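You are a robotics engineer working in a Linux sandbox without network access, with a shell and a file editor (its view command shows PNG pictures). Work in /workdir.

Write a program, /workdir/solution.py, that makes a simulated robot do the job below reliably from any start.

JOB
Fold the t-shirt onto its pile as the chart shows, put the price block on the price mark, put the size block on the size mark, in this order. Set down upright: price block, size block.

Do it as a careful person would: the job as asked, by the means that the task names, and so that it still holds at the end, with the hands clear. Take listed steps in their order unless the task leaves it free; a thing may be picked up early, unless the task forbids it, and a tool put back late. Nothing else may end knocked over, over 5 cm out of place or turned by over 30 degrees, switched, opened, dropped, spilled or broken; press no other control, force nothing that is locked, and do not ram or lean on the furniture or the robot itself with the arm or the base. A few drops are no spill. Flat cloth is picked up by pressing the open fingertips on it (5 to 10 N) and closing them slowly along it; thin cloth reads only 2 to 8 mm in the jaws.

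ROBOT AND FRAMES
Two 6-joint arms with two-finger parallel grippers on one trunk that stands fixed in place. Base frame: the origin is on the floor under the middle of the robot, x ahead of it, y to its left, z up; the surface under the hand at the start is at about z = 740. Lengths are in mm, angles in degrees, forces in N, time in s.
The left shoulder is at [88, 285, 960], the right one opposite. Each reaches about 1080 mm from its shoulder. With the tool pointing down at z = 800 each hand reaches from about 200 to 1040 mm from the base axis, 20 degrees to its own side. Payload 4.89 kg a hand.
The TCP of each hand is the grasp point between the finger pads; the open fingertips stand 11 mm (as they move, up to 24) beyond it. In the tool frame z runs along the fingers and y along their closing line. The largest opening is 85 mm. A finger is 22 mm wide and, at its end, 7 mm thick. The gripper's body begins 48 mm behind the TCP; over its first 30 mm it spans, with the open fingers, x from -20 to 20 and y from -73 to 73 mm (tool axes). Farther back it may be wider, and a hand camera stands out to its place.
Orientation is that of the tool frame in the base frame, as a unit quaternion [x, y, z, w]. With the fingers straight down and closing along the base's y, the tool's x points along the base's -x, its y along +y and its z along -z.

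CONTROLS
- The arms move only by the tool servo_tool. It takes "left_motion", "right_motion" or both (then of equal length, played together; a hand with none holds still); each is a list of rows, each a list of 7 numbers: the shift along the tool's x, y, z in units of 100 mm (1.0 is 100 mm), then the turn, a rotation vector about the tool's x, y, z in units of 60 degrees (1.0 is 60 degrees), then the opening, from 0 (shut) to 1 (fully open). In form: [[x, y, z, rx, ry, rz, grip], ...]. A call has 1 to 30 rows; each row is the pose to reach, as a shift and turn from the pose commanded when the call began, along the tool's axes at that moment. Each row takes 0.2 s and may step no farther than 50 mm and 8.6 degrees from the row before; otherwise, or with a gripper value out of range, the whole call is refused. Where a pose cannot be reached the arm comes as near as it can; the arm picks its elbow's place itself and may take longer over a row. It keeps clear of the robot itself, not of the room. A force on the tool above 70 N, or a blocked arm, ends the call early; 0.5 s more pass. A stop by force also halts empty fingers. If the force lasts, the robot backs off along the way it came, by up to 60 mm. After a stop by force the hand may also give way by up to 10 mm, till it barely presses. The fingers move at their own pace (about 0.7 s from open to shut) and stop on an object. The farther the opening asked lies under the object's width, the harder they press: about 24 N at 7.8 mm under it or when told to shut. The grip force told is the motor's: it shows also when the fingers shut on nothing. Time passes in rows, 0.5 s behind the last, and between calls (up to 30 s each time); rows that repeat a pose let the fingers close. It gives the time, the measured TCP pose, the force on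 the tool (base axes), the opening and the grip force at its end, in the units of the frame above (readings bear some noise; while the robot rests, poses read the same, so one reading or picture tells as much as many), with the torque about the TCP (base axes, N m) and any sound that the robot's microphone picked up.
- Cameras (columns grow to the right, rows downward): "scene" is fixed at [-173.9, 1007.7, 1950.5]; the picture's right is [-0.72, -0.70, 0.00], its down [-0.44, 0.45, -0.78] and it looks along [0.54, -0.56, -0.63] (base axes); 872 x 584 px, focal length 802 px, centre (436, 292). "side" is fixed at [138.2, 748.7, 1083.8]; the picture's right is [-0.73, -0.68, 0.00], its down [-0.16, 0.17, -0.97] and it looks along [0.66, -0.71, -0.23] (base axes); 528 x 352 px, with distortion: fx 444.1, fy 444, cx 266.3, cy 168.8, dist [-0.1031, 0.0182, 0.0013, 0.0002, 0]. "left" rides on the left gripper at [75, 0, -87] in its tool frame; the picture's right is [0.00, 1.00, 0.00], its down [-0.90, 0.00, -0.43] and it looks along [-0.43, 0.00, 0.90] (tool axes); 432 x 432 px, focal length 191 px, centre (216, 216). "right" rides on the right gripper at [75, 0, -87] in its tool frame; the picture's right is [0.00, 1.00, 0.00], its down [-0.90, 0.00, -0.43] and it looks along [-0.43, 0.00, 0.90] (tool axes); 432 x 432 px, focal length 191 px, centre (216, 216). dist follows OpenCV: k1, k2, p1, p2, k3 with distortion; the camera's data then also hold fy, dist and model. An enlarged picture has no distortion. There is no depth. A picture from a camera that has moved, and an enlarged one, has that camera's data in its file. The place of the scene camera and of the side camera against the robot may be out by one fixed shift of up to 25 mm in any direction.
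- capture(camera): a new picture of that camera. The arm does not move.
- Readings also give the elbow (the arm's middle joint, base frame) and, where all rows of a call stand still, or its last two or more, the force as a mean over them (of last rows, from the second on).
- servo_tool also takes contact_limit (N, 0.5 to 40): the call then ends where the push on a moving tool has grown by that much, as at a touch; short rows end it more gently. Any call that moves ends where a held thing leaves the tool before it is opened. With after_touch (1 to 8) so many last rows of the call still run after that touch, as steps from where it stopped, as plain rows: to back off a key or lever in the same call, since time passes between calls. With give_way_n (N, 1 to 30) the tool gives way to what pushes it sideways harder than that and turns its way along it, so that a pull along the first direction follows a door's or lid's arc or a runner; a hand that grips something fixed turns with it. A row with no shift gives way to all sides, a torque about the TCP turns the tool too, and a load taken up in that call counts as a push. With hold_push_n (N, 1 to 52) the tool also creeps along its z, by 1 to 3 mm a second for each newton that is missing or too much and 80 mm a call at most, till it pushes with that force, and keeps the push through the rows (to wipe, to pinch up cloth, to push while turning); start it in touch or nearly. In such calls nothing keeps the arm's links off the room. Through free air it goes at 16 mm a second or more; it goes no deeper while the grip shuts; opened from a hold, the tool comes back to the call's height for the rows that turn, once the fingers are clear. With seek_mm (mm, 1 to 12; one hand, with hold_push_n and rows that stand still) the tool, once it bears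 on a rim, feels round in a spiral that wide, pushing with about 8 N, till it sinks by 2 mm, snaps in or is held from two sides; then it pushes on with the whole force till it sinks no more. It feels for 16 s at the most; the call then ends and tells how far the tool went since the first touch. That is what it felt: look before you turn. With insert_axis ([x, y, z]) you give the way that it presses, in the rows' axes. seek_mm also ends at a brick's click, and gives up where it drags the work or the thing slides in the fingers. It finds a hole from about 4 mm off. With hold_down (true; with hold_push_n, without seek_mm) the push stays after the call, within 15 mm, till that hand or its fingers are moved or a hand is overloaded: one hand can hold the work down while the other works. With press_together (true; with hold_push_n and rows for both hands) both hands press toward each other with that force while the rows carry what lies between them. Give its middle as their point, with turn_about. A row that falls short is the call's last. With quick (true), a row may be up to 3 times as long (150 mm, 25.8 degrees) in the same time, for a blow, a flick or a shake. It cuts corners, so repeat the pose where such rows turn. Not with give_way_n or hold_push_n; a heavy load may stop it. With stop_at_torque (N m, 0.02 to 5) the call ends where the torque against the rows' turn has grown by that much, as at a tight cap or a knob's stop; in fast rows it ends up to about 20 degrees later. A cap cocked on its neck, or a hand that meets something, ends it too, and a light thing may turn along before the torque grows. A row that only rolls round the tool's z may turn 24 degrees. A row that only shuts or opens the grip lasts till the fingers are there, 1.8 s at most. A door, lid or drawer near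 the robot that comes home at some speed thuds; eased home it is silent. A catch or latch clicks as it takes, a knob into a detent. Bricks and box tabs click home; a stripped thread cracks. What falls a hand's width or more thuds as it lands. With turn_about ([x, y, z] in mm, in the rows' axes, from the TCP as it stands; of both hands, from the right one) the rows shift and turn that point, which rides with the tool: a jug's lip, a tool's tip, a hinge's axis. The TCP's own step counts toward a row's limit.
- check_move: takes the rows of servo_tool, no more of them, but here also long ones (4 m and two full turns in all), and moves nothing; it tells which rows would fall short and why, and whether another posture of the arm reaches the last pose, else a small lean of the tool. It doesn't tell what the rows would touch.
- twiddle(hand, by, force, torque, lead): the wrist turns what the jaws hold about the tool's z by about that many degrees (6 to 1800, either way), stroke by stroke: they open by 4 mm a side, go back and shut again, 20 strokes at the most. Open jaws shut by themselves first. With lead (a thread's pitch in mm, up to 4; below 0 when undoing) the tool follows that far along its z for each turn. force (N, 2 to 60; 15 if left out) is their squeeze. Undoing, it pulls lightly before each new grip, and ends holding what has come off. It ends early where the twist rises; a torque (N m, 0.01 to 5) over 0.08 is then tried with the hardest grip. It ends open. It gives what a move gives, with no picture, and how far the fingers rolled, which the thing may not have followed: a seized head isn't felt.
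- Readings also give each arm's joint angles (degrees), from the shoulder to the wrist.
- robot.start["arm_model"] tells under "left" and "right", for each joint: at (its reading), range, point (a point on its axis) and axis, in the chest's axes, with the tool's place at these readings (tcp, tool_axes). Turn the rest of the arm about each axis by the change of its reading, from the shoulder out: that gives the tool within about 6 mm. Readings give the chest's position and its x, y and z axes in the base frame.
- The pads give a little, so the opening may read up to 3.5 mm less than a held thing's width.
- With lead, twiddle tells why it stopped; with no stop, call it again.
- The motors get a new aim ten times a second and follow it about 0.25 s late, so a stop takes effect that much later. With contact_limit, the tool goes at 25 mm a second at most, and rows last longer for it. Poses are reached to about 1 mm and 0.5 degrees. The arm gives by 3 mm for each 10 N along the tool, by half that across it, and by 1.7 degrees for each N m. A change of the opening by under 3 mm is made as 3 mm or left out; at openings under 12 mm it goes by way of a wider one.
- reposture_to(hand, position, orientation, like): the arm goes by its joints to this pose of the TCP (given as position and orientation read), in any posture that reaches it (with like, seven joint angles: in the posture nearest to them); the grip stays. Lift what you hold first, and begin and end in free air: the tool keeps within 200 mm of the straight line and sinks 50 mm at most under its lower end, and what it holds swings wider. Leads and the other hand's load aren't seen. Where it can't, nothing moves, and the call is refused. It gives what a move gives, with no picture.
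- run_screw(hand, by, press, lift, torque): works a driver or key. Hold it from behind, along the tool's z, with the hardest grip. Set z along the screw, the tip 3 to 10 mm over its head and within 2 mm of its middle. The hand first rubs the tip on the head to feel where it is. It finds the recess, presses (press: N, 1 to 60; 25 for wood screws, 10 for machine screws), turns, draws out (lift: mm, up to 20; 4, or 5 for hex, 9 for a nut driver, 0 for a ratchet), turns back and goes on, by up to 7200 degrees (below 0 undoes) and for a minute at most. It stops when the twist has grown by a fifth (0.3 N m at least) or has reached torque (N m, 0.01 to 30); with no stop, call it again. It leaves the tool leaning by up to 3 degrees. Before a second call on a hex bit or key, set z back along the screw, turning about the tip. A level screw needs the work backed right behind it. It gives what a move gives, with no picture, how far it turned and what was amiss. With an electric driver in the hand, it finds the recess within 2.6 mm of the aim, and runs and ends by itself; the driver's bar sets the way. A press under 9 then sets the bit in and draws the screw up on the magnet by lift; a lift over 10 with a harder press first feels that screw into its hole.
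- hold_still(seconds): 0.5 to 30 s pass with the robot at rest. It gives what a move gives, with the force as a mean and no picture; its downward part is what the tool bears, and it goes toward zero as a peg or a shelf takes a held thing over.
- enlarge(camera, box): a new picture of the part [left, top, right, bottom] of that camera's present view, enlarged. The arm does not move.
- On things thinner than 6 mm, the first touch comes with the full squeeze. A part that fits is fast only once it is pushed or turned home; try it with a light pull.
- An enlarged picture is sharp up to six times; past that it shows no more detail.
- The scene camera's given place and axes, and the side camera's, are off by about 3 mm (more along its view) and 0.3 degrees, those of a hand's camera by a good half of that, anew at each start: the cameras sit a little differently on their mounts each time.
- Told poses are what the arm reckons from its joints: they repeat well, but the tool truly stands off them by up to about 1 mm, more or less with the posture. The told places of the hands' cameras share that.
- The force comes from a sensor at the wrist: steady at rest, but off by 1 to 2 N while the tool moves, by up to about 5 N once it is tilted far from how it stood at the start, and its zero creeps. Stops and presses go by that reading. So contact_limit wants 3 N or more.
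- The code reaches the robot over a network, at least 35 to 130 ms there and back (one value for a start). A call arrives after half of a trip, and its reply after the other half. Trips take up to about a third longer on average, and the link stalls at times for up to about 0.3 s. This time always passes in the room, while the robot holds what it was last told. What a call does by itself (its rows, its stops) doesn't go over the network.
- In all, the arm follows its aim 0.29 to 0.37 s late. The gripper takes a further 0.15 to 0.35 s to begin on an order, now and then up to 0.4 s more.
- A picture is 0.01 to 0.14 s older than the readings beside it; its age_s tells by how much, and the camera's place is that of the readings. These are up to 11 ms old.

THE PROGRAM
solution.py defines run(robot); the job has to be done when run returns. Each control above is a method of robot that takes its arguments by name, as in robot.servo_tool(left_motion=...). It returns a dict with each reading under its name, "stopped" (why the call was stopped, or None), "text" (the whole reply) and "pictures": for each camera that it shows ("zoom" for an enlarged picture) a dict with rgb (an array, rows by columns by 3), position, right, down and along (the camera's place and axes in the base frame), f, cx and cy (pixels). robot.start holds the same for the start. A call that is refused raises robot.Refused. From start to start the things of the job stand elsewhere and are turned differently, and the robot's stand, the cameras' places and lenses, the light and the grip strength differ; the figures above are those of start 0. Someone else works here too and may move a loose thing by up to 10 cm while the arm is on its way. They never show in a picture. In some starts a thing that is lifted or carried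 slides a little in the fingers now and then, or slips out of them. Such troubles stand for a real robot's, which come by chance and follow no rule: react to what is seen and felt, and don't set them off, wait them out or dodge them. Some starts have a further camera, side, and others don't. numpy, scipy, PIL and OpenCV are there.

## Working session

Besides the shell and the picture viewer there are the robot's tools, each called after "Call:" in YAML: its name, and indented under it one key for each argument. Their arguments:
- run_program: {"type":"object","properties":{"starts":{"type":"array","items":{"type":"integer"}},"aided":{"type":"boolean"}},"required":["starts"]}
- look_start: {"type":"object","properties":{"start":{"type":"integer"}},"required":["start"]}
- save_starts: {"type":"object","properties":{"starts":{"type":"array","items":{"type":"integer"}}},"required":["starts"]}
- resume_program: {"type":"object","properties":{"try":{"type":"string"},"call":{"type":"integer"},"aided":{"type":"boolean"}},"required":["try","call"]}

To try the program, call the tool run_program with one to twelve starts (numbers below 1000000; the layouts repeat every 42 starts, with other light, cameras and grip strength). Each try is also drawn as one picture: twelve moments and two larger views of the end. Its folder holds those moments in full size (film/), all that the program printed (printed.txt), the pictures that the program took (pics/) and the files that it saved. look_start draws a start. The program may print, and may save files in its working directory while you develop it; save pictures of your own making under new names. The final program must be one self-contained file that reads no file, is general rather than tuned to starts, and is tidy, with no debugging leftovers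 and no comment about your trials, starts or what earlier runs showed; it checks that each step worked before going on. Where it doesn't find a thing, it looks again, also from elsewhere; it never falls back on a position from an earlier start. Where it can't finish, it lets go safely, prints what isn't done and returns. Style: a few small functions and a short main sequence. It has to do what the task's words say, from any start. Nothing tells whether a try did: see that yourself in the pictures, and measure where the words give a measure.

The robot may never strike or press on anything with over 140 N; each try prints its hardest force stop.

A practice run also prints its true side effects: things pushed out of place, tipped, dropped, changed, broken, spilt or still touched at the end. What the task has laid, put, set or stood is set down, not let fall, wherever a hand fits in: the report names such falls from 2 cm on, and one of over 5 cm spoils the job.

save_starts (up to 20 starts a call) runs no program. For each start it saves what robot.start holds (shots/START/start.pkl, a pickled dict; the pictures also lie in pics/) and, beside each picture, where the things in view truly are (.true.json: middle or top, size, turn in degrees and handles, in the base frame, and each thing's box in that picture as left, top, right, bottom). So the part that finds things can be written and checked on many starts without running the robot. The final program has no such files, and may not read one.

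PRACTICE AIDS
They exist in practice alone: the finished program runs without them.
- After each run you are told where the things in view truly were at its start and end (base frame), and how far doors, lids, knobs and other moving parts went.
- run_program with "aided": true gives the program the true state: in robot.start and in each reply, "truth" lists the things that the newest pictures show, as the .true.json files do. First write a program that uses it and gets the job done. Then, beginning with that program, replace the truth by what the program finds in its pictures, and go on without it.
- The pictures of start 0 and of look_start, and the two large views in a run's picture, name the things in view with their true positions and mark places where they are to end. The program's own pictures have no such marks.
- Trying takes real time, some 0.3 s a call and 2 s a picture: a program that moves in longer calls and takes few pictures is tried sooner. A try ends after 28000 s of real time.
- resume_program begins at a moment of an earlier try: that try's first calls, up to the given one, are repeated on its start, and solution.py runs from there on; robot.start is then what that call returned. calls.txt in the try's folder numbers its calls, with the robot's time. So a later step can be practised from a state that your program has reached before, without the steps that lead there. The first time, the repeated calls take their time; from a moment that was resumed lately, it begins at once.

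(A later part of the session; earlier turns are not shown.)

View /workdir/dev/sheet.png

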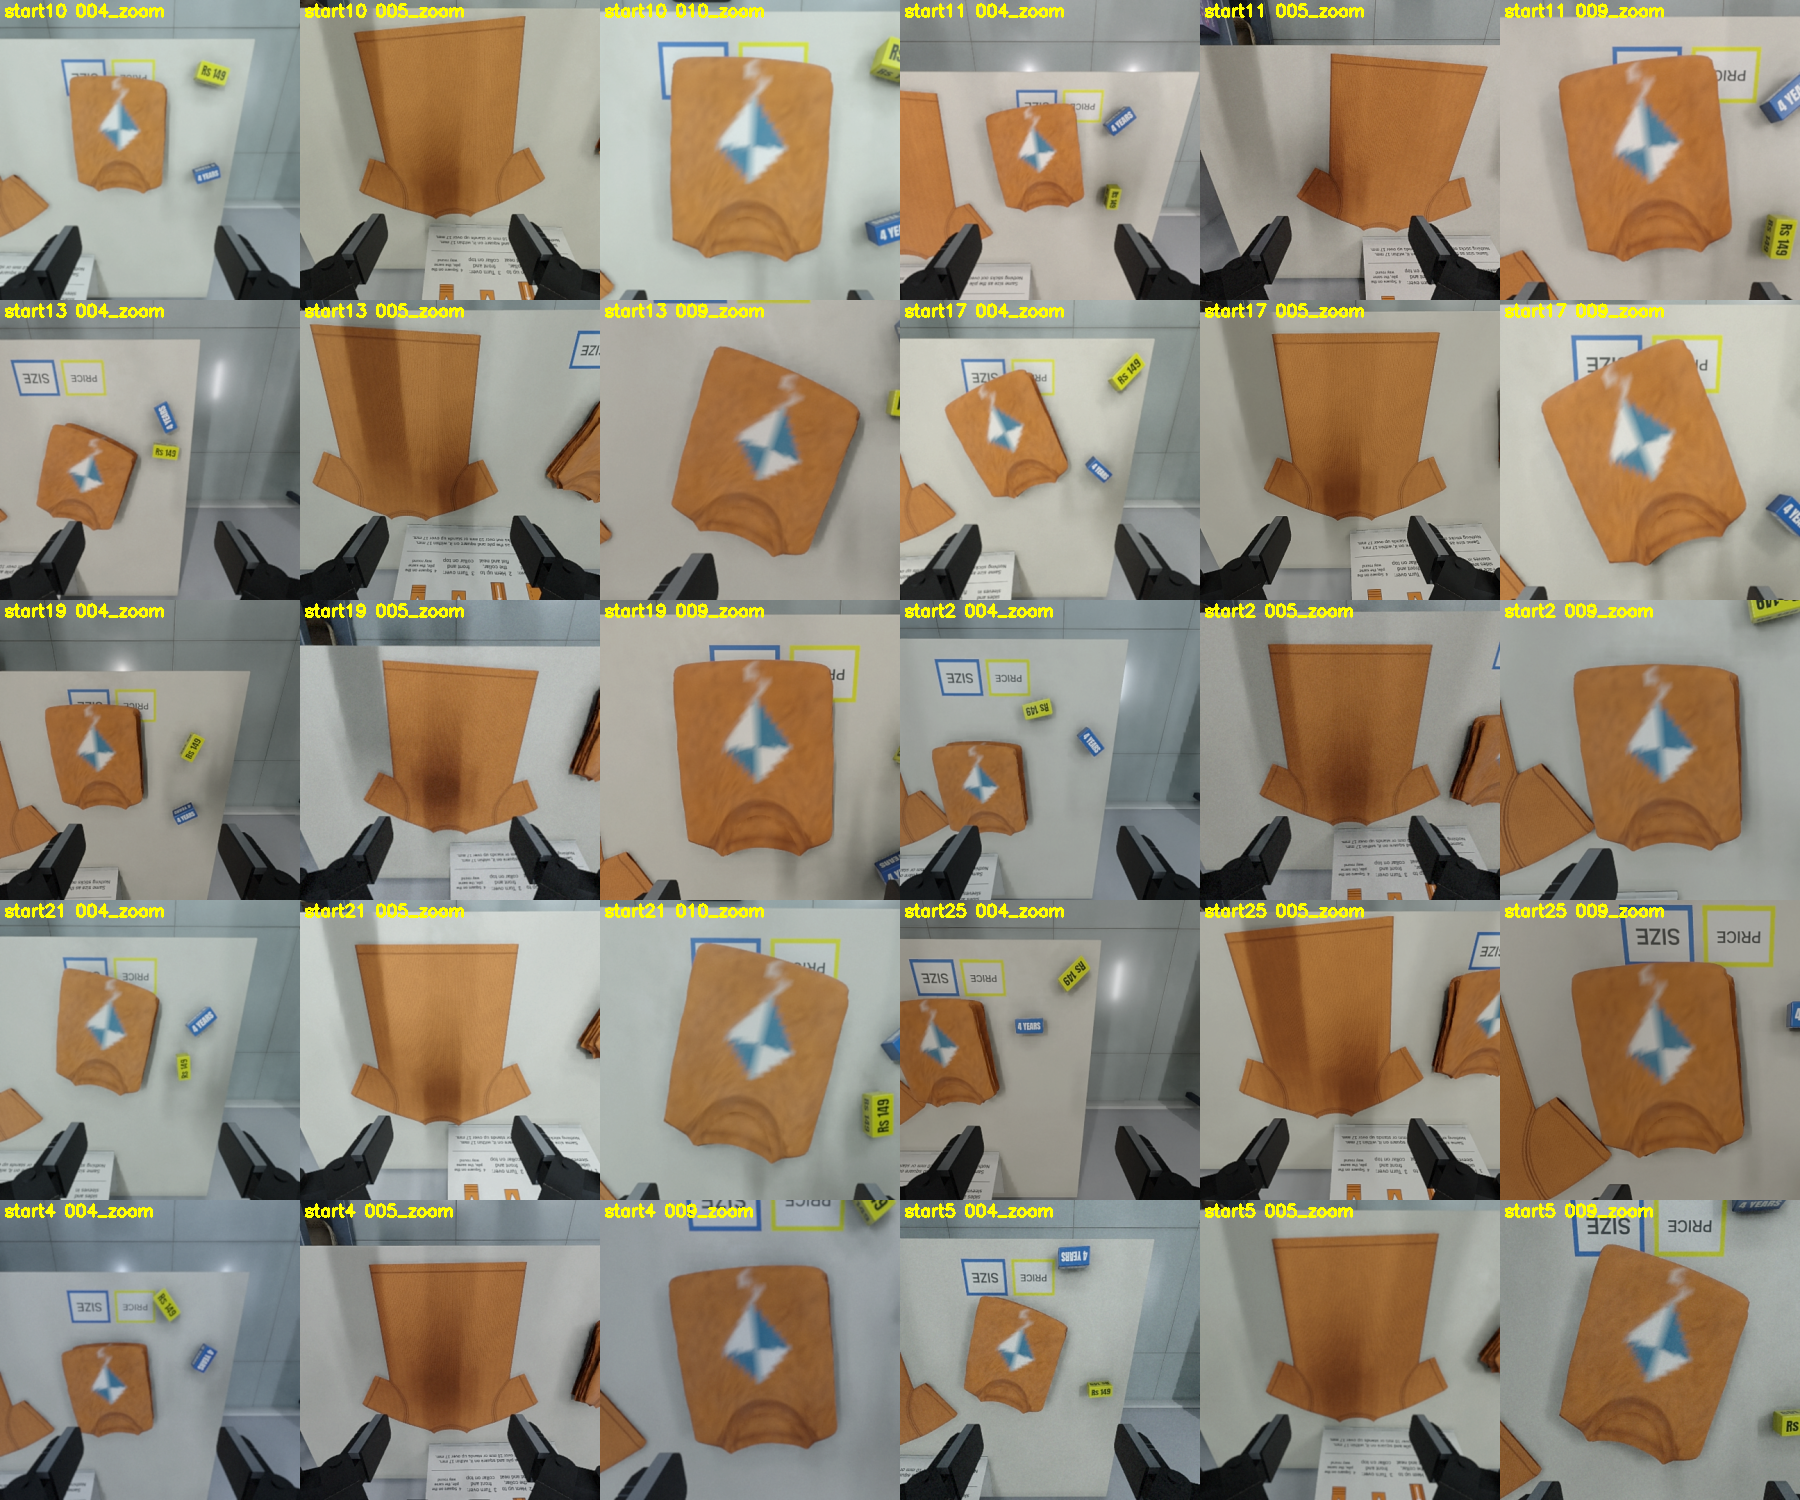

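```bash
cd /workdir; ls; ls dev; ls runs; cat dev/lib.py; cat dev/vis.py
```

```text
dev
pics
runs
shots
solution.py
start0
col.py
e1.py
e10.py
e11.py
e12.py
e2.py
e3.py
e4.py
e5.py
e6.py
e7.py
e8.py
e9.py
fake.py
kin.py
layouts.py
lib.py
log.txt
mk.sh
ov0.png
ov18.png
ov9.png
overview.py
rect.py
sheet.png
sheet.py
t.png
top.py
vis.py
002_start0
004_start3
005_start12
005_start3
006_start3
007_start12
007_start3
008_start12
008_start3
008_start5
008_start6
009_start12
009_start3
010_start12
010_start3
010_start5
010_start6
011_start12
011_start3
011_start5
011_start6
012_start12
012_start3
013_start3
014_start3
015_start10
015_start11
015_start13
015_start17
015_start19
015_start2
015_start21
015_start25
015_start4
015_start5
import time
_log=open('log.txt','w')
def log(*a): print(*a,file=_log,flush=True)
_say=log
import numpy as np, cv2
from scipy.spatial.transform import Rotation as Ro
TABLE=740.
UP=np.array([0,0,1.])
def ori(yaw=0,tilt=0,tdir=None):
    a=np.radians(yaw if tdir is None else tdir)
    return Ro.from_rotvec(np.radians(tilt)*np.array([np.sin(a),-np.cos(a),0])).as_matrix()@Ro.from_euler('z',yaw,degrees=True).as_matrix()@np.diag([-1.,1,-1])
def ext(w): return 11+57*(np.sqrt(1-(w/114-.103)**2)-.766)
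class Bot:
    def __init__(s,robot):
        s.r=robot; s.last=robot.start; s.P={};s.R={};s.w={}; s.truth=robot.start.get('truth'); s.n=0
        for h in('left','right'):
            s.sync(h); s.w[h]=min(85.,s.last[h+'_grip_width'])
            if s.last[h+'_finger_force']>1: s.w[h]=0.
    def sync(s,h):
        s.P[h]=np.array(s.last[h+'_position'],float); s.R[h]=Ro.from_quat(s.last[h+'_orientation']).as_matrix()
    def rows(s,h,path):
        return [[*(s.R[h].T@(P-s.P[h])/100),*(Ro.from_matrix(s.R[h].T@R).as_rotvec(degrees=True)/60),float(np.clip(w/85,0,1))] for P,R,w in path]
    def play(s,paths,log='',**kw):
        n=max(len(p) for p in paths.values())
        paths={h:list(p)+[p[-1]]*(n-len(p)) for h,p in paths.items()}
        fine={h:[] for h in paths}; cur={h:s.pose(h) for h in paths}
        for k in range(n):
            m=max(s.count(cur[h],paths[h][k],49,8.4) for h in paths) if not kw.get('quick') else 1
            for h in paths: fine[h]+=s.line(cur[h],paths[h][k],n=m); cur[h]=paths[h][k]
        paths=fine; n=len(fine[h])
        for i in range(0,n,30):
            t=time.time()
            r=s.last=s.r.servo_tool(**{h+'_motion':[[float(v) for v in row] for row in s.rows(h,p[i:i+30])] for h,p in paths.items()},**kw)
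            s.n+=1
            if r.get('truth'): s.truth=r['truth']
            for h,p in paths.items():
                s.P[h],s.R[h],s.w[h]=p[i:i+30][-1]
                err=np.array(r[h+'_position'])-s.P[h]
                _say(f"[{s.n}] {log} t={r['clock']:.1f} {h[0]} {r[h+'_position']} err {err.round(1)} F {r[h+'_contact_force']} w {r[h+'_grip_width']} f {r[h+'_finger_force']} {r['stopped'] or ''} real {time.time()-t:.1f}")
                if r['stopped'] or kw.get('hold_push_n') or (np.linalg.norm(err)>1.5 and np.linalg.norm(r[h+'_contact_force'])<4): s.sync(h)
            if r['stopped']: break
        return r
    def line(s,a,b,step=40,turn=7.5,n=None):
        rv=Ro.from_matrix(b[1]@a[1].T).as_rotvec()
        n=n or s.count(a,b,step,turn)
        return [(a[0]+(b[0]-a[0])*t,Ro.from_rotvec(rv*t).as_matrix()@a[1],a[2]+(b[2]-a[2])*t) for t in np.arange(1,n+1)/n]
    def count(s,a,b,step,turn):
        return int(max(1,np.ceil(np.linalg.norm(b[0]-a[0])/step),np.ceil(np.degrees(Ro.from_matrix(b[1]@a[1].T).magnitude())/turn)))
    def pose(s,h): return s.P[h],s.R[h],s.w[h]
    def go(s,ways,step=40,turn=7.5,log='',**kw):
        "ways: hand -> list of (P,R,w), None keeps"
        cur={h:s.pose(h) for h in ways}; paths={h:[] for h in ways}
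        for k in range(max(len(w) for w in ways.values())):
            nxt={h:tuple(c if v is None else (np.array(v,float) if i<2 else v) for i,(c,v) in enumerate(zip(cur[h],w[min(k,len(w)-1)]))) for h,w in ways.items()}
            n=max(s.count(cur[h],nxt[h],step,turn) for h in ways)
            for h in ways: paths[h]+=s.line(cur[h],nxt[h],n=n)
            cur=nxt
        return s.play(paths,log=log,**kw)
    def tip(s,h): return np.array(s.last[h+'_position'])+s.R[h][:,2]*ext(s.last[h+'_grip_width'])
def tcp(tip,R,w=0):
    "TCP that puts the lowest fingertip corner at tip's height and the fingertips' middle over tip"
    return np.array(tip,float)-R[:,2]*ext(w)+UP*(11*abs(R[2,0])+(w/2+7)*abs(R[2,1]))
def project(pic,X):
    d=np.asarray(X,float)-pic['position']
    z=d@np.array(pic['along'])
    return np.stack([pic['cx']+pic['f']*(d@np.array(pic['right']))/z,pic['cy']+pic['f']*(d@np.array(pic['down']))/z],-1)
def zoom(b,cam,X,rad):
    pic=b.pics[cam]
    pts=project(pic,np.array(X)+rad*np.array([[1,1,0],[1,-1,0],[-1,1,0],[-1,-1,0],[0,0,.7]]))
    H,W=pic['rgb'].shape[:2]
    lo=np.maximum(pts.min(0),0);hi=np.minimum(pts.max(0),[W,H])
    r=b.r.enlarge(camera=cam,box=[int(lo[0]),int(lo[1]),int(hi[0]),int(hi[1])]); b.n+=1
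    return r['pictures']['zoom']
def thing(b,name): return [t for t in b.truth if t['name']==name][0]

def rot(axis,deg): return Ro.from_rotvec(np.array(axis,float)*np.radians(deg)).as_matrix()
class Shirt:
    def __init__(s,t):
        c=np.array(t['own_corners']); s.hem=(c[0]+c[1])/2; u=np.array(t['neck'])-s.hem; u[2]=0
        s.u=u/np.linalg.norm(u); s.v=np.cross(UP,s.u); s.yaw=np.degrees(np.arctan2(u[1],u[0]))
    def __call__(s,a,t,z=0): return np.array([*(s.hem+a*s.u+t*s.v)[:2],TABLE+z])
def look(b,h,X,height=330,other=None,back=10):
    R=ori(0,0)
    w={h:[(np.array([X[0]-back,X[1],TABLE+height]),R,85)]}
    if other: w.update(other)
    b.go(w,log='look',step=48)
    r=b.r.capture(camera=h); b.n+=1; b.pics[h]=r['pictures'][h]
    if r.get('truth'): b.truth=r['truth']
    return b.pics[h]
def peek(b,h,X,yaw,rad=150,dist=260,tilt=25,other=None):
    "oblique close look"
    R=ori(yaw,tilt); ax=R@np.array([-.43,0,.9]); ax=rot(R[:,1],8)@ax
    w={h:[(np.array(X)-dist*ax-R@np.array([75,0,-87.]),R,85)]}
    if other: w.update(other)
    b.go(w,log='peek',step=48)
    pic={'position':b.P[h]+R@np.array([75,0,-87.]),'right':R[:,1],'down':R@np.array([-.9,0,-.43]),'along':R@np.array([-.43,0,.9]),'f':191,'cx':216,'cy':216,'rgb':np.zeros((432,432))}
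    b.pics[h]=pic
    return zoom(b,h,X,rad)
START={(866, -223): 0, (849, -193): 1, (867, -300): 2, (835, -262): 3, (897, -301): 4, (856, -284): 5, (840, -281): 6, (850, -287): 7, (850, -299): 8, (848, -278): 9, (841, -305): 10, (892, -188): 11, (840, -269): 12, (846, -416): 13, (819, -201): 14, (889, -279): 15, (899, -292): 16, (850, -286): 17, (849, -340): 18, (900, -289): 19, (844, -319): 20, (867, -327): 21, (850, -316): 22, (845, -290): 23, (846, -288): 24, (837, -364): 25}
def start_no(b):
    c=thing(b,'orange t-shirt')['centre']
    return START.get((round(c[0]),round(c[1])))
def fingers(b,h,r=55):
    b.n+=1; return b.r.enlarge(camera=h,box=[216-r,245-r,216+r,245+r])['pictures']['zoom']
def pinch(b,g,w,force=8):
    "g: hand -> (point, R, shift while closing)"
    b.go({h:[(tcp(X+UP*70,R,w),R,w),(tcp(X+UP*4,R,w),R,w)] for h,(X,R,d) in g.items()},log='over',step=48)
    b.play({h:[b.pose(h)]*4 for h in g},hold_push_n=force,log='press')
    b.play({h:[(b.P[h]+g[h][2]*k,b.R[h],x) for k,x in ((.15,w*.75),(.4,w*.5),(.7,0),(1,0),(1,0),(1,0))] for h in g},hold_push_n=force,log='pinch')
    b.play({h:[(b.P[h]+UP*9,b.R[h],0)] for h in g},log='lift')
def slide(b,g,force=4,w=0,z=6):
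    "g: hand -> (from, to, R)"
    b.go({h:[(tcp(X+UP*70,R,w),R,w),(tcp(X+UP*z,R,w),R,w)] for h,(X,Y,R) in g.items()},log='over',step=48)
    b.play({h:[b.pose(h)]*4 for h in g},hold_push_n=force,log='press')
    b.go({h:[(b.P[h]+Y-X,None,None)] for h,(X,Y,R) in g.items()},step=12,hold_push_n=force,log='slide')
    b.go({h:[(b.P[h]+UP*60,None,None)] for h in g},log='up')
def truth(b):
    r=b.r.capture(camera='scene'); b.n+=1
    if any(t['name']=='orange t-shirt' for t in r['truth']): b.truth=r['truth']
    else: b.truth=b.r.capture(camera='right')['truth']; b.n+=1
    t=thing(b,'orange t-shirt'); log('truth',t['centre'],t['top_z'],t['own_corners'],t['neck']); return t
def frame(x,y,yaw=0):
    u=np.array([np.cos(np.radians(yaw)),np.sin(np.radians(yaw)),0]); h=np.array([x,y,742.])
    return Shirt({'own_corners':[h,h],'neck':h+u})
def toe(X,R,w=0):
    "TCP that puts the lowest corner of the fingertips' edge on X"
    k=np.clip(R[2,0]/np.sin(np.radians(8)),-1,1)
    return np.array(X,float)-R[:,2]*ext(w)+R[:,0]*11*k+UP*((w/2+7)*abs(R[2,1])+11*(abs(R[2,0])-k*R[2,0]))
def epinch(b,g,w,force=8,ks=((.15,.75),(.4,.5),(.7,0),(1,0),(1,0),(1,0))):
    "g: hand -> (inner pad point, R, outward)"
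    b.go({h:[(toe(X+m*w/2+UP*40,R,w),R,w),(toe(X+m*w/2+UP*2,R,w),R,w)] for h,(X,R,m) in g.items()},log='over',step=48)
    b.play({h:[b.pose(h)]*4 for h in g},hold_push_n=force,log='press')
    b.play({h:[(b.P[h]-g[h][2]*k*w/2,b.R[h],x*w) for k,x in ks] for h in g},hold_push_n=force,log='pinch')
    b.play({h:[(b.P[h]+UP*9,b.R[h],0)] for h in g},log='lift')
BASE={'left':np.array([60,420.]),'right':np.array([60,-420.])}
def heading(h,X): d=np.array(X[:2])-BASE[h]; return np.degrees(np.arctan2(d[1],d[0]))
def fit(pairs):
    A=np.array([p[0] for p in pairs],float); B=np.array([p[1][:2] for p in pairs],float)
    a=(A-A.mean(0))@[1,1j]; c=(B-B.mean(0))@[1,1j]; z=(a.conj()*c).sum(); z/=abs(z)
    o=B.mean(0)@[1,1j]-z*(A.mean(0)@[1,1j]); f=frame(o.real,o.imag,np.degrees(np.angle(z)))
    log('fit',f.hem.round(),round(f.yaw,1),'res',np.abs(a*z-c).round(1)); return f
def carry(b,S,frames,pts,tilts,force=8):
    "slide the shirt from frame S through frames, pressing at pts"
    def pose(h,Fr,z=0):
        X=Fr(*pts[h],z); R=ori(heading(h,X),tilts[h]); return toe(X,R),R,0
    b.go({h:[pose(h,S,60),pose(h,S,2)] for h in pts},log='over',step=48)
    b.play({h:[b.pose(h)]*5 for h in pts},hold_push_n=force,log='press')
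    d={h:b.P[h]-pose(h,S)[0] for h in pts}
    b.go({h:[(pose(h,Fr)[0]+d[h],pose(h,Fr)[1],0) for Fr in frames] for h in pts},step=20,log='slide')
    b.go({h:[(b.P[h]+UP*60,None,None)] for h in pts},log='up')
def sidefold(b,S,sg,G,F=92,w=38,hc=12,comb=10,cam='right'):
    "G: hand -> (edge point, yaw of the closing line, depth, tilt, tool yaw offset)"
    g={};Q={}
    for h,(p0,yaw,dep,tilt,flip) in G.items():
        p=np.array(p0)-dep*np.array([-np.sin(np.radians(yaw)),np.cos(np.radians(yaw))]); Q[h]=p
        R=ori(S.yaw+sg*yaw+flip,tilt); m=ori(S.yaw+sg*yaw)[:,1]*sg; R=rot(np.cross(m,UP),-3)@R
        g[h]=(S(p[0],sg*p[1]),R,m)
    epinch(b,g,w)
    fingers(b,'right',80)
    paths={}; ends={}
    for h,(p0,yaw,dep,tilt,flip) in G.items():
        p=Q[h]; r=p[1]-F; paths[h]=[]
        for t in np.linspace(0,1,17)[1:]:
            Rt=ori(S.yaw+sg*yaw*(1-2*t)+flip,tilt)
            X=S(p[0],sg*(F+r*np.cos(t*np.pi)),6+(hc-6)*t+.8*r*np.sin(t*np.pi))
            paths[h].append((toe(X,Rt),Rt,0))
        ends[h]=X,Rt,-sg*ori(S.yaw-sg*yaw)[:,1]
    b.play(paths,log='arc')
    fingers(b,'right',120)
    paths={}
    for h,(X,Rt,d) in ends.items():
        paths[h]=[(toe(X+d*k,Rt,24),Rt,24) for k in [0,4,10,12]+list(range(20,comb+13,8))]+[(toe(X+d*(comb+20)+UP*k,Rt,24),Rt,24) for k in (15,60)]
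    b.play(paths,log='comb')
def view(b,S,a=220,s=0,rad=230):
    look(b,'right',S(a,s),other={'left':[((550,100,950),ori(-20),0)]})
    zoom(b,'right',S(a,s),rad)
    t=thing(b,'orange t-shirt'); log('truth',t['top_z'],t['own_corners'],t['neck']); return t
FAKE='FAKE_ROBOT' in __import__('os').environ
from scipy import ndimage, optimize
def unproject(pic,px,z):
    px=np.asarray(px,float)
    d=np.array(pic['along'])+(px[...,:1]-pic['cx'])/pic['f']*np.array(pic['right'])+(px[...,1:]-pic['cy'])/pic['f']*np.array(pic['down'])
    return pic['position']+d*((z-pic['position'][2])/d[...,2:])
def balanced(pic):
    rgb=cv2.GaussianBlur(pic['rgb'],(0,0),.8).astype(float)+2
    lum=rgb.mean(2); pale=(np.ptp(rgb,axis=2)<.3*lum)&(lum>60)
    return rgb/np.median(rgb[pale],axis=0) if pale.sum()>500 else rgb/160
def orange(pic):
    r,g,b=np.moveaxis(balanced(pic),2,0)
    m=((r-b)>.27*(r+b))&(g<.82*r)&(r>.1)
    return ndimage.binary_opening(m,iterations=1)
def outline(pic,X,z):
    "points of the rim of the orange patch at X, where pale table shows beside it"
    m=ndimage.binary_fill_holes(orange(pic)); lab,n=ndimage.label(m)
    _,idx=ndimage.distance_transform_edt(~m,return_indices=True)
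    c,r=np.clip(project(pic,X),0,np.array(m.shape[::-1])-1).astype(int)
    m=lab==lab[idx[0][r,c],idx[1][r,c]]
    big=cv2.resize(m.astype(np.float32),None,fx=3,fy=3,interpolation=cv2.INTER_LINEAR)
    big=(cv2.GaussianBlur(big,(0,0),2)>.46).astype(np.uint8)
    c=(max(cv2.findContours(big,cv2.RETR_EXTERNAL,cv2.CHAIN_APPROX_NONE)[0],key=len)[::3,0]+.5)/3
    inside=((c>2)&(c<np.array(m.shape[::-1])-2)).all(1)
    return unproject(pic,c[inside],z)[:,:2]
def local(S,P): return (P[:,:2]-S.hem[:2])@np.array([S.u[:2],S.v[:2]]).T
def box(P,S,name=''):
    "frame at the middle of the near end of a roughly rectangular outline, its length and widths"
    for _ in range(2):
        Q=local(S,P); lo,hi=np.percentile(Q[:,0],[1,99]); mid=(Q[:,1].min()+Q[:,1].max())/2; lines=[]
        for sg in(1,-1):
            q=Q[(Q[:,0]>lo+25)&(Q[:,0]<hi-30)&(sg*(Q[:,1]-mid)>40)]
            lines.append(optimize.least_squares(lambda p:p[0]*q[:,0]+p[1]-q[:,1],[0,np.median(q[:,1])],loss='soft_l1',f_scale=1.5).x)
        k,c=np.mean(lines,0); a0=np.median(Q[(Q[:,0]<lo+22)&(abs(Q[:,1]-mid)<65),0])
        o=S(a0,c+k*a0); S=frame(o[0],o[1],S.yaw+np.degrees(np.arctan(k)))
    Q=local(S,P); S.length=np.percentile(Q[:,0],99.5); d=lines[0]-lines[1]; S.widths=d[1]+d[0]*np.array([0,S.length])
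    log('box',name,S.hem.round(),round(S.yaw,1),'len',S.length.round(),'w',S.widths.round(),'ext',Q.min(0).round(),Q.max(0).round())
    return S
def see(b,X,rad=230,z=746,h='right',height=330):
    look(b,h,X,height=height,other={'left':[((550,100,950),ori(-20),85)]} if h=='right' else {'right':[((550,-350,980),ori(0),85)]})
    pic=zoom(b,h,X,rad)
    if b.truth and not FAKE: t=thing(b,'orange t-shirt'); log('truth',t['top_z'],t['own_corners'],t['neck'])
    return None if FAKE else outline(pic,X,z)
```

```bash
cd /workdir; cat dev/e9.py; echo ------; cat dev/e10.py; echo ------; cat dev/e11.py; echo -----; cat dev/e12.py; echo ----; cat dev/mk.sh; cat dev/layouts.py
```

```text
def run(robot):
    t0=time.time()
    b=Bot(robot); b.pics=dict(robot.start['pictures']); n=start_no(b)
    edge=thing(b,'price mark')['top'][0]-60
    S=Shirt(thing(b,'orange t-shirt')); T=frame(min(edge+3,607),-400)
    carry(b,S,[T],{'left':(50,30),'right':(310,-150)},{'left':35,'right':20})
    t=view(b,T); c=t['own_corners']
    S=T if FAKE else fit([((0,-167),c[0]),((0,167),c[1]),((341,261),c[2]),((341,-261),c[3]),((440,0),t['neck'])])
    v={3:((349,248),-35,28,28),12:((341,261),-13,32,22),6:((345,255),-25,30,25),5:((349,248),-35,24,30)}[n]
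    sidefold(b,S,1,{'right':v+(0,),'left':((max(14,edge+14-S(0,167)[0]),167),0,26,45,0)})
    t=view(b,S); c=t['own_corners']
    if not FAKE: S=fit([((0,-167),c[0]),((341,-261),c[3]),((440,0),t['neck'])])
    c0=S(0,-167); T=frame(edge+185,-130,-75); c1=T(0,-167); fr=[]
    for k in np.linspace(0,1,9)[1:]:
        f=frame(0,0,S.yaw+(T.yaw-S.yaw)*k); c=c0+(c1-c0)*k-np.array([40*np.sin(np.pi*k),0,0])-f(0,-167); fr.append(frame(c[0],c[1],f.yaw))
    carry(b,S,fr,{'left':(30,68),'right':(330,-150)},{'left':35,'right':20})
    t=view(b,T); c=t['own_corners']
    S=T if FAKE else fit([((0,-167),c[0]),((341,-261),c[3]),((440,0),t['neck'])])
    v={3:((352,243),-58.5,26,0),12:((349,248),-35,28,0),6:((345,255),-25,30,0),5:((360,230),-58.5,26,0)}[n]
    sidefold(b,S,-1,{'right':v+(0,),'left':((22,167),0,26,25,0)})
    t=view(b,S); zoom(b,'right',S(340,0),100)
    log('wall',round(time.time()-t0))
------
def hemfold(b,S,yend=-320,w=38,dep=26):
    G={'left':(-70,35),'right':(66,5)}; g={}; Rs={}
    for h,(s,tilt) in G.items():
        Rs[h]=ori(S.yaw+90,tilt); m=-S.u; g[h]=(S(dep,s),rot(np.cross(m,UP),-3)@Rs[h],m)
    epinch(b,g,w)
    fingers(b,'right',80); fingers(b,'left',80)
    end=S.length-12-dep
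    D=max(0,(yend-S(end,0)[1])/-S.u[1]); r=(end-dep)/2; f=dep+r-D
    sus=260; c=.3*(S.length-dep-sus); H=np.hypot(sus,c)-c; top=dep+sus-D-c*np.arcsinh(sus/c)
    way=[(dep+(top-dep)*t,6+H*np.sin(t*np.pi/2)) for t in np.linspace(0,1,9)[1:]]
    a0=np.arctan2(H,top-f); r0=np.hypot(H,top-f)
    way+=[(f+np.cos(a0*t)*q,max(20,6+q*np.sin(a0*t))) for t in np.linspace(1,0,15)[1:] for q in [r*(1-.15*np.sin(min(np.pi/2,1.5*a0*t)))+(r0-.85*r)*max(0,3*t-2)]]
    log(np.round(way).tolist())
    b.play({h:[(toe(S(a,G[h][0],z),Rs[h]),Rs[h],0) for a,z in way] for h in G},log='arc')
    fingers(b,'right',160); fingers(b,'left',160)
    e=way[-1][0]
    b.play({h:[(toe(S(e+k,G[h][0],z),Rs[h],24),Rs[h],24) for k,z in ((0,20),(4,20),(10,20),(12,20),(20,20),(24,35),(10,80))] for h in G},log='comb')
    o=S(f,0); return frame(o[0],o[1],S.yaw)
def run(robot):
    t0=time.time()
    b=Bot(robot); b.pics={}; edge=587
    S=frame(772,-130,-75)
    P=see(b,S(220,0)); S=S if FAKE else box(P,S)
    T=frame(edge+105,-70,-90)
    carry(b,S,[T],{'left':(40,-55),'right':(400,-50)},{'left':30,'right':5})
    P=see(b,T(220,0)); T.length=440; S=T if FAKE else box(P,T)
    S=hemfold(b,S)
    P=see(b,S(110,0),rad=170,height=260); S=S if FAKE else box(P,S)
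    peek(b,'left',S(110,0),-50,rad=130,dist=300,tilt=40,other={'right':[((600,-650,1000),ori(0),85)]})
    log('wall',round(time.time()-t0))
------
def pileframe(b):
    t=max((t for t in b.r.capture(camera='scene')['truth'] if t['name'].startswith('folded')),key=lambda t:t['centre'][2]); b.n+=1
    f=frame(*t['centre'][:2],t['yaw']+90); o=f(-114.5,0); return frame(o[0],o[1],f.yaw)
def run(robot):
    t0=time.time()
    b=Bot(robot); b.pics={}
    S=frame(688,-156,-90.4); Pf=pileframe(b); w=48; dep=32; h='left'; top=62
    b.go({'right':[((600,-500,1000),ori(0),85)]})
    R=ori(S.yaw+90,0); m=-S.u
    epinch(b,{h:(S(dep,0),rot(np.cross(m,UP),-3)@R,m)},w)
    fingers(b,'left',120)
    L=229-22
    way=[(toe(S(dep+60*t*t,0,6+(L+30)*t),R),R,0) for t in np.linspace(0,1,9)[1:]]
    Rl=lambda p: rot(Pf.v,-p)@ori(Pf.yaw-90)
    at=lambda a,z,p,w=0: (Pf(a,0,top+z)-Rl(p)[:,2]*ext(w),Rl(p),w)
    way+=[(toe(S(dep+60,0,L+top+50),R),R,0)]
    b.play({h:way},log='lift'); 
    b.pics['side']=robot.capture(camera='side')['pictures']['side']; robot.capture(camera='scene')
    b.go({h:[at(240,L+40,20)]*3},step=25,turn=7,log='carry')
    robot.capture(camera='side'); robot.capture(camera='scene')
    way=[at(240,L+10,20)]+[at(22+218*(1-t)-14*np.sin(np.pi*t),14+(L-14)*(1-t)+14*np.sin(np.pi*t),20+45*t) for t in np.linspace(0,1,15)[1:]]
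    b.play({h:way},log='lay')
    robot.capture(camera='side'); robot.capture(camera='scene')
    b.play({h:[at(22,20,65,24)]*3+[at(10,22,65,24),at(-10,28,65,24),at(-40,45,65,24),at(-60,100,60,24)]},log='release')
    P=see(b,Pf(110,0,60),rad=170,z=812,h='left',height=330)
    if not FAKE: box(P,Pf)
    log('pile',Pf.hem,Pf.yaw)
    peek(b,'left',Pf(110,0,60),-60,rad=130,dist=320,tilt=40)
    peek(b,'left',Pf(110,0,60),0,rad=130,dist=320,tilt=45)
    log('wall',round(time.time()-t0))
-----
def run(robot):
    b=Bot(robot); b.pics={}
    R=ori(0,0)
    b.go({'left':[((770,220,1090),R,85)],'right':[((830,-300,1090),R,85)]},step=48)
    for h in('left','right'): robot.capture(camera=h)
    robot.enlarge(camera='left',box=[66,20,366,320])
    robot.enlarge(camera='right',box=[46,0,386,340])
    t=max((t for t in robot.capture(camera='left')['truth'] if t['name'].startswith('folded')),key=lambda t:t['centre'][2])
    X=np.array(t['centre']); R=ori(0,-10)
    b.go({'left':[(X+[0,0,330]-R@[75,0,-87],R,85)],'right':[((700,-400,1050),ori(0),85)]},step=48)
    b.pics['left']=robot.capture(camera='left')['pictures']['left']
    zoom(b,'left',X,150)
----
#!/bin/bash
cd /workdir/dev; cat lib.py "$@" > ../solution.py
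import json,glob
def things(s):
    T={}
    for f in glob.glob(f'/workdir/shots/{s}/pics/*.true.json'):
        for t in json.load(open(f))['things']: T[(t['name'],tuple(t.get('centre',t.get('top'))))]=t
    return list(T.values())
if __name__=='__main__':
  for s in range(13,26):
    T=things(s); g=lambda n:[t for t in T if t['name']==n]
    sh=g('orange t-shirt')[0]; p=max(g('folded orange t-shirt') or [{'centre':[0,0,0],'yaw':0}],key=lambda t:t['centre'][2])
    print(s,'shirt',sh['centre'][:2],'pile',p['centre'],p['yaw']+90,'marks',[t['top'][:2] for t in g('price mark')],[(t['centre'][:2],t['yaw']) for t in g('price block')+g('size block')])
```

```bash
cd /workdir; cat dev/fake.py; echo ------; cat dev/kin.py; echo ------; cat dev/col.py; echo -----; cat dev/sheet.py; echo ----; cat dev/rect.py
```

```text
"kinematic stand-in for the robot: checks reach, row limits and arm clearance"
import sys,json,runpy,io,contextlib,os
os.environ['FAKE_ROBOT']='1'
from col import *
class Refused(Exception): pass
def ext(w): return 11+57*(np.sqrt(1-(w/114-.103)**2)-.766)
class Fake:
    Refused=Refused
    def __init__(s,n):
        s.start=pickle.load(open(f'/workdir/shots/{n}/start.pkl','rb')); T={}
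        for c in s.start['pictures']:
            for t in json.load(open(f'/workdir/shots/{n}/pics/000_{c}.true.json'))['things']: T[(t['name'],tuple(t.get('centre',t.get('top'))))]=t
        s.truth=s.start['truth']=list(T.values()); s.t=0; s.n=0; s.notes=[]
        s.P={h:np.array(s.start[h+'_position']) for h in('left','right')}; s.R={h:Ro.from_quat(s.start[h+'_orientation']).as_matrix() for h in s.P}
        s.w={h:85. for h in s.P}; s.q={h:np.array(s.start[h+'_joint angles'])[J] for h in s.P}; s.F={h:[0,0,0] for h in s.P}
    def reply(s,stopped=None):
        r={'clock':s.t,'stopped':stopped,'text':'','pictures':{},'truth':s.truth}
        for h in s.P: r.update({h+'_position':list(map(float,s.P[h].round(1))),h+'_orientation':list(Ro.from_matrix(s.R[h]).as_quat()),h+'_grip_width':max(s.w[h],3.),h+'_finger_force':0,h+'_contact_force':s.F[h],h+'_mean force':s.F[h],h+'_joint angles':list(np.insert(s.q[h],2,0))})
        return r
    def low(s,h): return s.P[h][2]+s.R[h][2,2]*ext(s.w[h])-11*abs(s.R[h][2,0])-(s.w[h]/2+7)*abs(s.R[h][2,1])
    def servo_tool(s,left_motion=None,right_motion=None,**kw):
        s.n+=1; M={h:m for h,m in(('left',left_motion),('right',right_motion)) if m is not None}
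        P0={h:s.P[h].copy() for h in M};R0={h:s.R[h].copy() for h in M}; n=len(list(M.values())[0]); assert n<=30
        worst=(999,); short={}; stop=None; k=3 if kw.get('quick') else 1
        for h,m in M.items():
            pr=np.zeros(7)
            for i,r in enumerate(np.array(m)):
                if np.linalg.norm(r[:3]-pr[:3])>.5*k or np.degrees((Ro.from_rotvec(r[3:6]*60,degrees=True)*Ro.from_rotvec(pr[3:6]*60,degrees=True).inv()).magnitude())>(8.6*k if np.abs(r[3:5]-pr[3:5]).max()>1e-3 else 24): raise Refused(f'call {s.n} {h} row {i} too long')
                pr=r
        for i in range(n):
            for h,m in M.items():
                r=np.array(m[i]); s.P[h]=P0[h]+R0[h]@r[:3]*100; s.R[h]=R0[h]@Ro.from_rotvec(r[3:6]*60,degrees=True).as_matrix(); s.w[h]=r[6]*85
                s.F[h]=[0,0,0]
                if kw.get('hold_push_n') or (kw.get('contact_limit') and s.low(h)<742):
                    s.P[h]+=s.R[h][:,2]*(s.low(h)-742)/max(.3,-s.R[h][2,2]); s.F[h]=[0,0,7]
                    if kw.get('contact_limit'): stop='the force on the tool changed'
                s.q[h],e=ik(h,s.P[h],s.R[h],s.q[h],it=25)
                if e>2: short[h]=max(short.get(h,0),round(e))
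                for nm,(a,b,rad) in caps(h,s.q[h],s.w[h]).items():
                    if nm!='fing' and any(p[2]-rad<745 and p[0]>600-rad for p in(a,b)): short[h+' '+nm]='low'
            worst=min(worst,clear(s.q['left'],s.q['right'],s.w['left'],s.w['right'])+(i,)); s.t+=.2
            if stop: break
        s.t+=.5
        if short or worst[0]<25: s.notes.append(f'call {s.n}: short {short} clear {worst} q {s.q["left"].round()} {s.q["right"].round()}')
        return s.reply(stop)
    def capture(s,camera):
        s.n+=1; r=s.reply(); r['pictures']={camera:s.start['pictures'][camera]}; return r
    def enlarge(s,camera,box):
        s.n+=1; r=s.reply(); r['pictures']={'zoom':s.start['pictures'][camera]}; return r
    def hold_still(s,seconds): s.n+=1; s.t+=seconds; return s.reply()
if __name__=='__main__':
    g=runpy.run_path('/workdir/solution.py')
    for n in [a for a in sys.argv[1:] if a!='-v']:
        f=Fake(int(n)); o=io.StringIO()
        try:
            with contextlib.redirect_stdout(o): g['run'](f)
        finally:
            if '-v' in sys.argv: print(o.getvalue())
            print('start',n,'time',round(f.t),'calls',f.n); print('\n'.join(f.notes))
------
import pickle, numpy as np
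from scipy.spatial.transform import Rotation as Ro
d=pickle.load(open('/workdir/shots/0/start.pkl','rb'))
AM=d['arm_model']
J=[0,1,3,4,5,6]
def fk(side,q,full=False):
    m=AM[side]; R=np.eye(3); t=np.zeros(3); pts=[];axs=[]
    for j,a in zip(J,q):
        p=np.array(m['point'][j]); ax=np.array(m['axis'][j]); ax=ax/np.linalg.norm(ax)
        pts.append(R@p+t+[0,0,960]); axs.append(R@ax)
        r=Ro.from_rotvec(ax*np.radians(a-m['at'][j])).as_matrix()
        t=R@(p-r@p)+t; R=R@r
    P=R@np.array(m['tcp'])+t+[0,0,960]; Rt=R@np.array(m['tool_axes']).T
    return (P,Rt,np.array(pts),np.array(axs)) if full else (P,Rt)
def ik(side,P,R,q=None,it=60):
    m=AM[side]
    q=np.array([m['at'][j] for j in J]) if q is None else np.array(q,float)
    lo=np.array([m['range'][j][0] for j in J]);hi=np.array([m['range'][j][1] for j in J])
    for _ in range(it):
        p,r,pts,axs=fk(side,q,True)
        e=np.r_[P-p,200*Ro.from_matrix(R@r.T).as_rotvec()]
        if np.linalg.norm(e)<0.3: break
        Jm=np.vstack([np.cross(axs,p-pts).T,200*axs.T])
        dq=np.degrees(np.linalg.solve(Jm.T@Jm+100*np.eye(6),Jm.T@e))
        dq*=min(1,15/np.abs(dq).max())
        q=np.clip(q+dq,lo,hi)
    return q,np.linalg.norm(e)
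def ori(yaw=0,tilt=0,tdir=0):
    R0=np.diag([-1.,1,-1])
    a=np.radians(tdir)
    return Ro.from_rotvec(np.radians(tilt)*np.array([np.sin(a),-np.cos(a),0])).as_matrix()@Ro.from_euler('z',yaw,degrees=True).as_matrix()@R0
if __name__=='__main__':
    for side,by in(('left',420),('right',-420)):
        for tilt in (0,15,30,45,60,75,90):
            out=[]
            for y in (200,100,0,-100,-200,-300,-400,-500,-600):
                lo,hi=300,1300
                for _ in range(9):
                    x=(lo+hi)/2
                    td=np.degrees(np.arctan2(y-by,x-60))
                    q,e=ik(side,np.array([x,y,755.]),ori(td,tilt,td))
                    if e<1: lo=x
                    else: hi=x
                out.append(int(lo))
            print(side,tilt,out)
------
from kin import *
def caps(side,q,w=20):
    P,R,p,a=fk(side,q,True)
    sg=1 if side=='left' else -1
    inn=np.cross(p[4]-p[3],a[4]); 
    w1=p[3]; w2=p[4]; lat=(w2-w1); lat=lat/np.linalg.norm(lat)
    z=R[:,2]; w3=P-242*z; ax5=(w3-w2)/np.linalg.norm(w3-w2)
    el=p[2]; base=np.array([60,420.*sg,960])
    sh=base+lat*138; el2=el+lat*131
    C={'upper':(sh,el2,55),'elbow':(el-lat*20,el2+lat*10,58),'fore':(el,w1,42),'w1':(w1-lat*20,w2,42),'w2':(w2-ax5*20,w3,42),'w3':(w3-z*20,P-z*90,42),
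       'grip':(P-z*65+R[:,1]*(25+w/4),P-z*65-R[:,1]*(25+w/4),22),'fing':(P-z*50,P+z*12,12+w/2),'cam':(P-z*120+R[:,0]*30,P-z*95+R[:,0]*80,22)}
    return C
def segd(p1,q1,p2,q2):
    t=np.linspace(0,1,25)[:,None]; X=p1+(q1-p1)*t; d=q2-p2
    s=np.clip((X-p2)@d/(d@d),0,1)[:,None]
    return np.linalg.norm(X-p2-s*d,axis=1).min()
def clear(ql,qr,wl=20,wr=20):
    A=caps('left',ql,wl);B=caps('right',qr,wr)
    return min((round(segd(a[0],a[1],b[0],b[1])-a[2]-b[2]),ka,kb) for ka,a in A.items() for kb,b in B.items())
def pair(Pl,Rl,Pr,Rr):
    ql,el=ik('left',np.array(Pl,float),Rl);qr,er=ik('right',np.array(Pr,float),Rr)
    return round(el),round(er),clear(ql,qr),ql.round(),qr.round()
if __name__=='__main__':
    print(pair([599.9,-35.8,896.8],ori(1),[849.3,-69.3,887.5],ori(1,22,1)))
    print(pair([609.9,-75,861],ori(-65,15,-90),[858.5,-63.9,868.7],ori(1,22,1)))
-----
import sys,glob,cv2,numpy as np,os
d=sys.argv[1]; pat=sys.argv[2] if len(sys.argv)>2 else 'zoom'
fs=[f for dd in sorted(glob.glob(d)) for f in sorted(glob.glob(f'{dd}/pics/*.png')) if not os.path.basename(f).startswith('000') and (pat=='all' or pat in os.path.basename(f))]
if len(sys.argv)>3: fs=eval('fs'+sys.argv[3])
W,H=(530,400)
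cols=3 if len(fs)>4 else 2
if len(fs)>9: cols=4; W,H=440,340
if len(fs)>16: cols=6; W,H=300,300
ims=[]
for f in fs:
    im=cv2.imread(f); k=min(W/im.shape[1],H/im.shape[0]); im=cv2.resize(im,None,fx=k,fy=k,interpolation=cv2.INTER_AREA)
    im=(255*(im/255.)**0.8).astype(np.uint8)
    c=np.zeros((H,W,3),np.uint8); c[:im.shape[0],:im.shape[1]]=im[:H,:W]
    cv2.putText(c,f.split('/')[-3][4:]+' '+os.path.basename(f)[:-4],(4,16),0,.55,(0,255,255),2); ims.append(c)
while len(ims)%cols: ims.append(ims[0]*0)
cv2.imwrite('/workdir/dev/sheet.png',np.vstack([np.hstack(ims[i:i+cols]) for i in range(0,len(ims),cols)]))
----
import json,cv2,numpy as np,sys
def load(f):
    p=json.load(open(f.replace('.png','.json'))); p['rgb']=cv2.imread(f)[:,:,::-1]; return p
def project(pic,X):
    d=np.asarray(X,float)-pic['position']
    z=d@np.array(pic['along']); x=d@np.array(pic['right'])/z; y=d@np.array(pic['down'])/z
    if pic.get('dist'):
        k1,k2,p1,p2,k3=pic['dist']; r=x*x+y*y; k=1+k1*r+k2*r*r+k3*r**3
        x,y=x*k+2*p1*x*y+p2*(r+2*x*x),y*k+p1*(r+2*y*y)+2*p2*x*y
    return np.stack([pic['cx']+pic['f']*x,pic['cy']+pic.get('fy',pic['f'])*y],-1)
def rect(pic,o,u,ar,sr,z,k=1.5,grid=50):
    u=np.array([u[0],u[1],0.]);u/=np.linalg.norm(u); v=np.array([-u[1],u[0],0])
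    A,S=np.meshgrid(np.arange(ar[1],ar[0],-1/k),np.arange(sr[1],sr[0],-1/k),indexing='ij')
    X=np.array([o[0],o[1],z])+A[...,None]*u+S[...,None]*v
    m=(project(pic,X)-.5).astype(np.float32)
    im=cv2.remap(np.ascontiguousarray(pic['rgb']),m[...,0],m[...,1],cv2.INTER_LINEAR)[:,:,::-1]
    im=(255*(im/255.)**.8).astype(np.uint8).copy()
    if grid:
        ov=im.copy()
        for a in range(-2000,2000,grid):
            cv2.line(ov,(0,int((ar[1]-a)*k)),(5000,int((ar[1]-a)*k)),(255,255,0),1); cv2.line(ov,(int((sr[1]-a)*k),0),(int((sr[1]-a)*k),5000),(255,255,0),1)
        im=cv2.addWeighted(im,.7,ov,.3,0)
        for a in range(-2000,2000,grid):
            cv2.putText(im,str(a),(2,int((ar[1]-a)*k)-2),0,.4,(255,0,0)); cv2.putText(im,str(a),(int((sr[1]-a)*k)+2,12),0,.4,(255,0,0))
    return im
if __name__=='__main__':
    s=4
    t=json.load(open(f'shots/{s}/pics/000_scene.true.json'))['things'][0]; c=np.array(t['own_corners']); hem=(c[0]+c[1])/2
    cv2.imwrite('dev/t.png',rect(load(f'shots/{s}/pics/000_scene.png'),hem,np.array(t['neck'])-hem,(-60,520),(-300,600),742,k=1.6))
```

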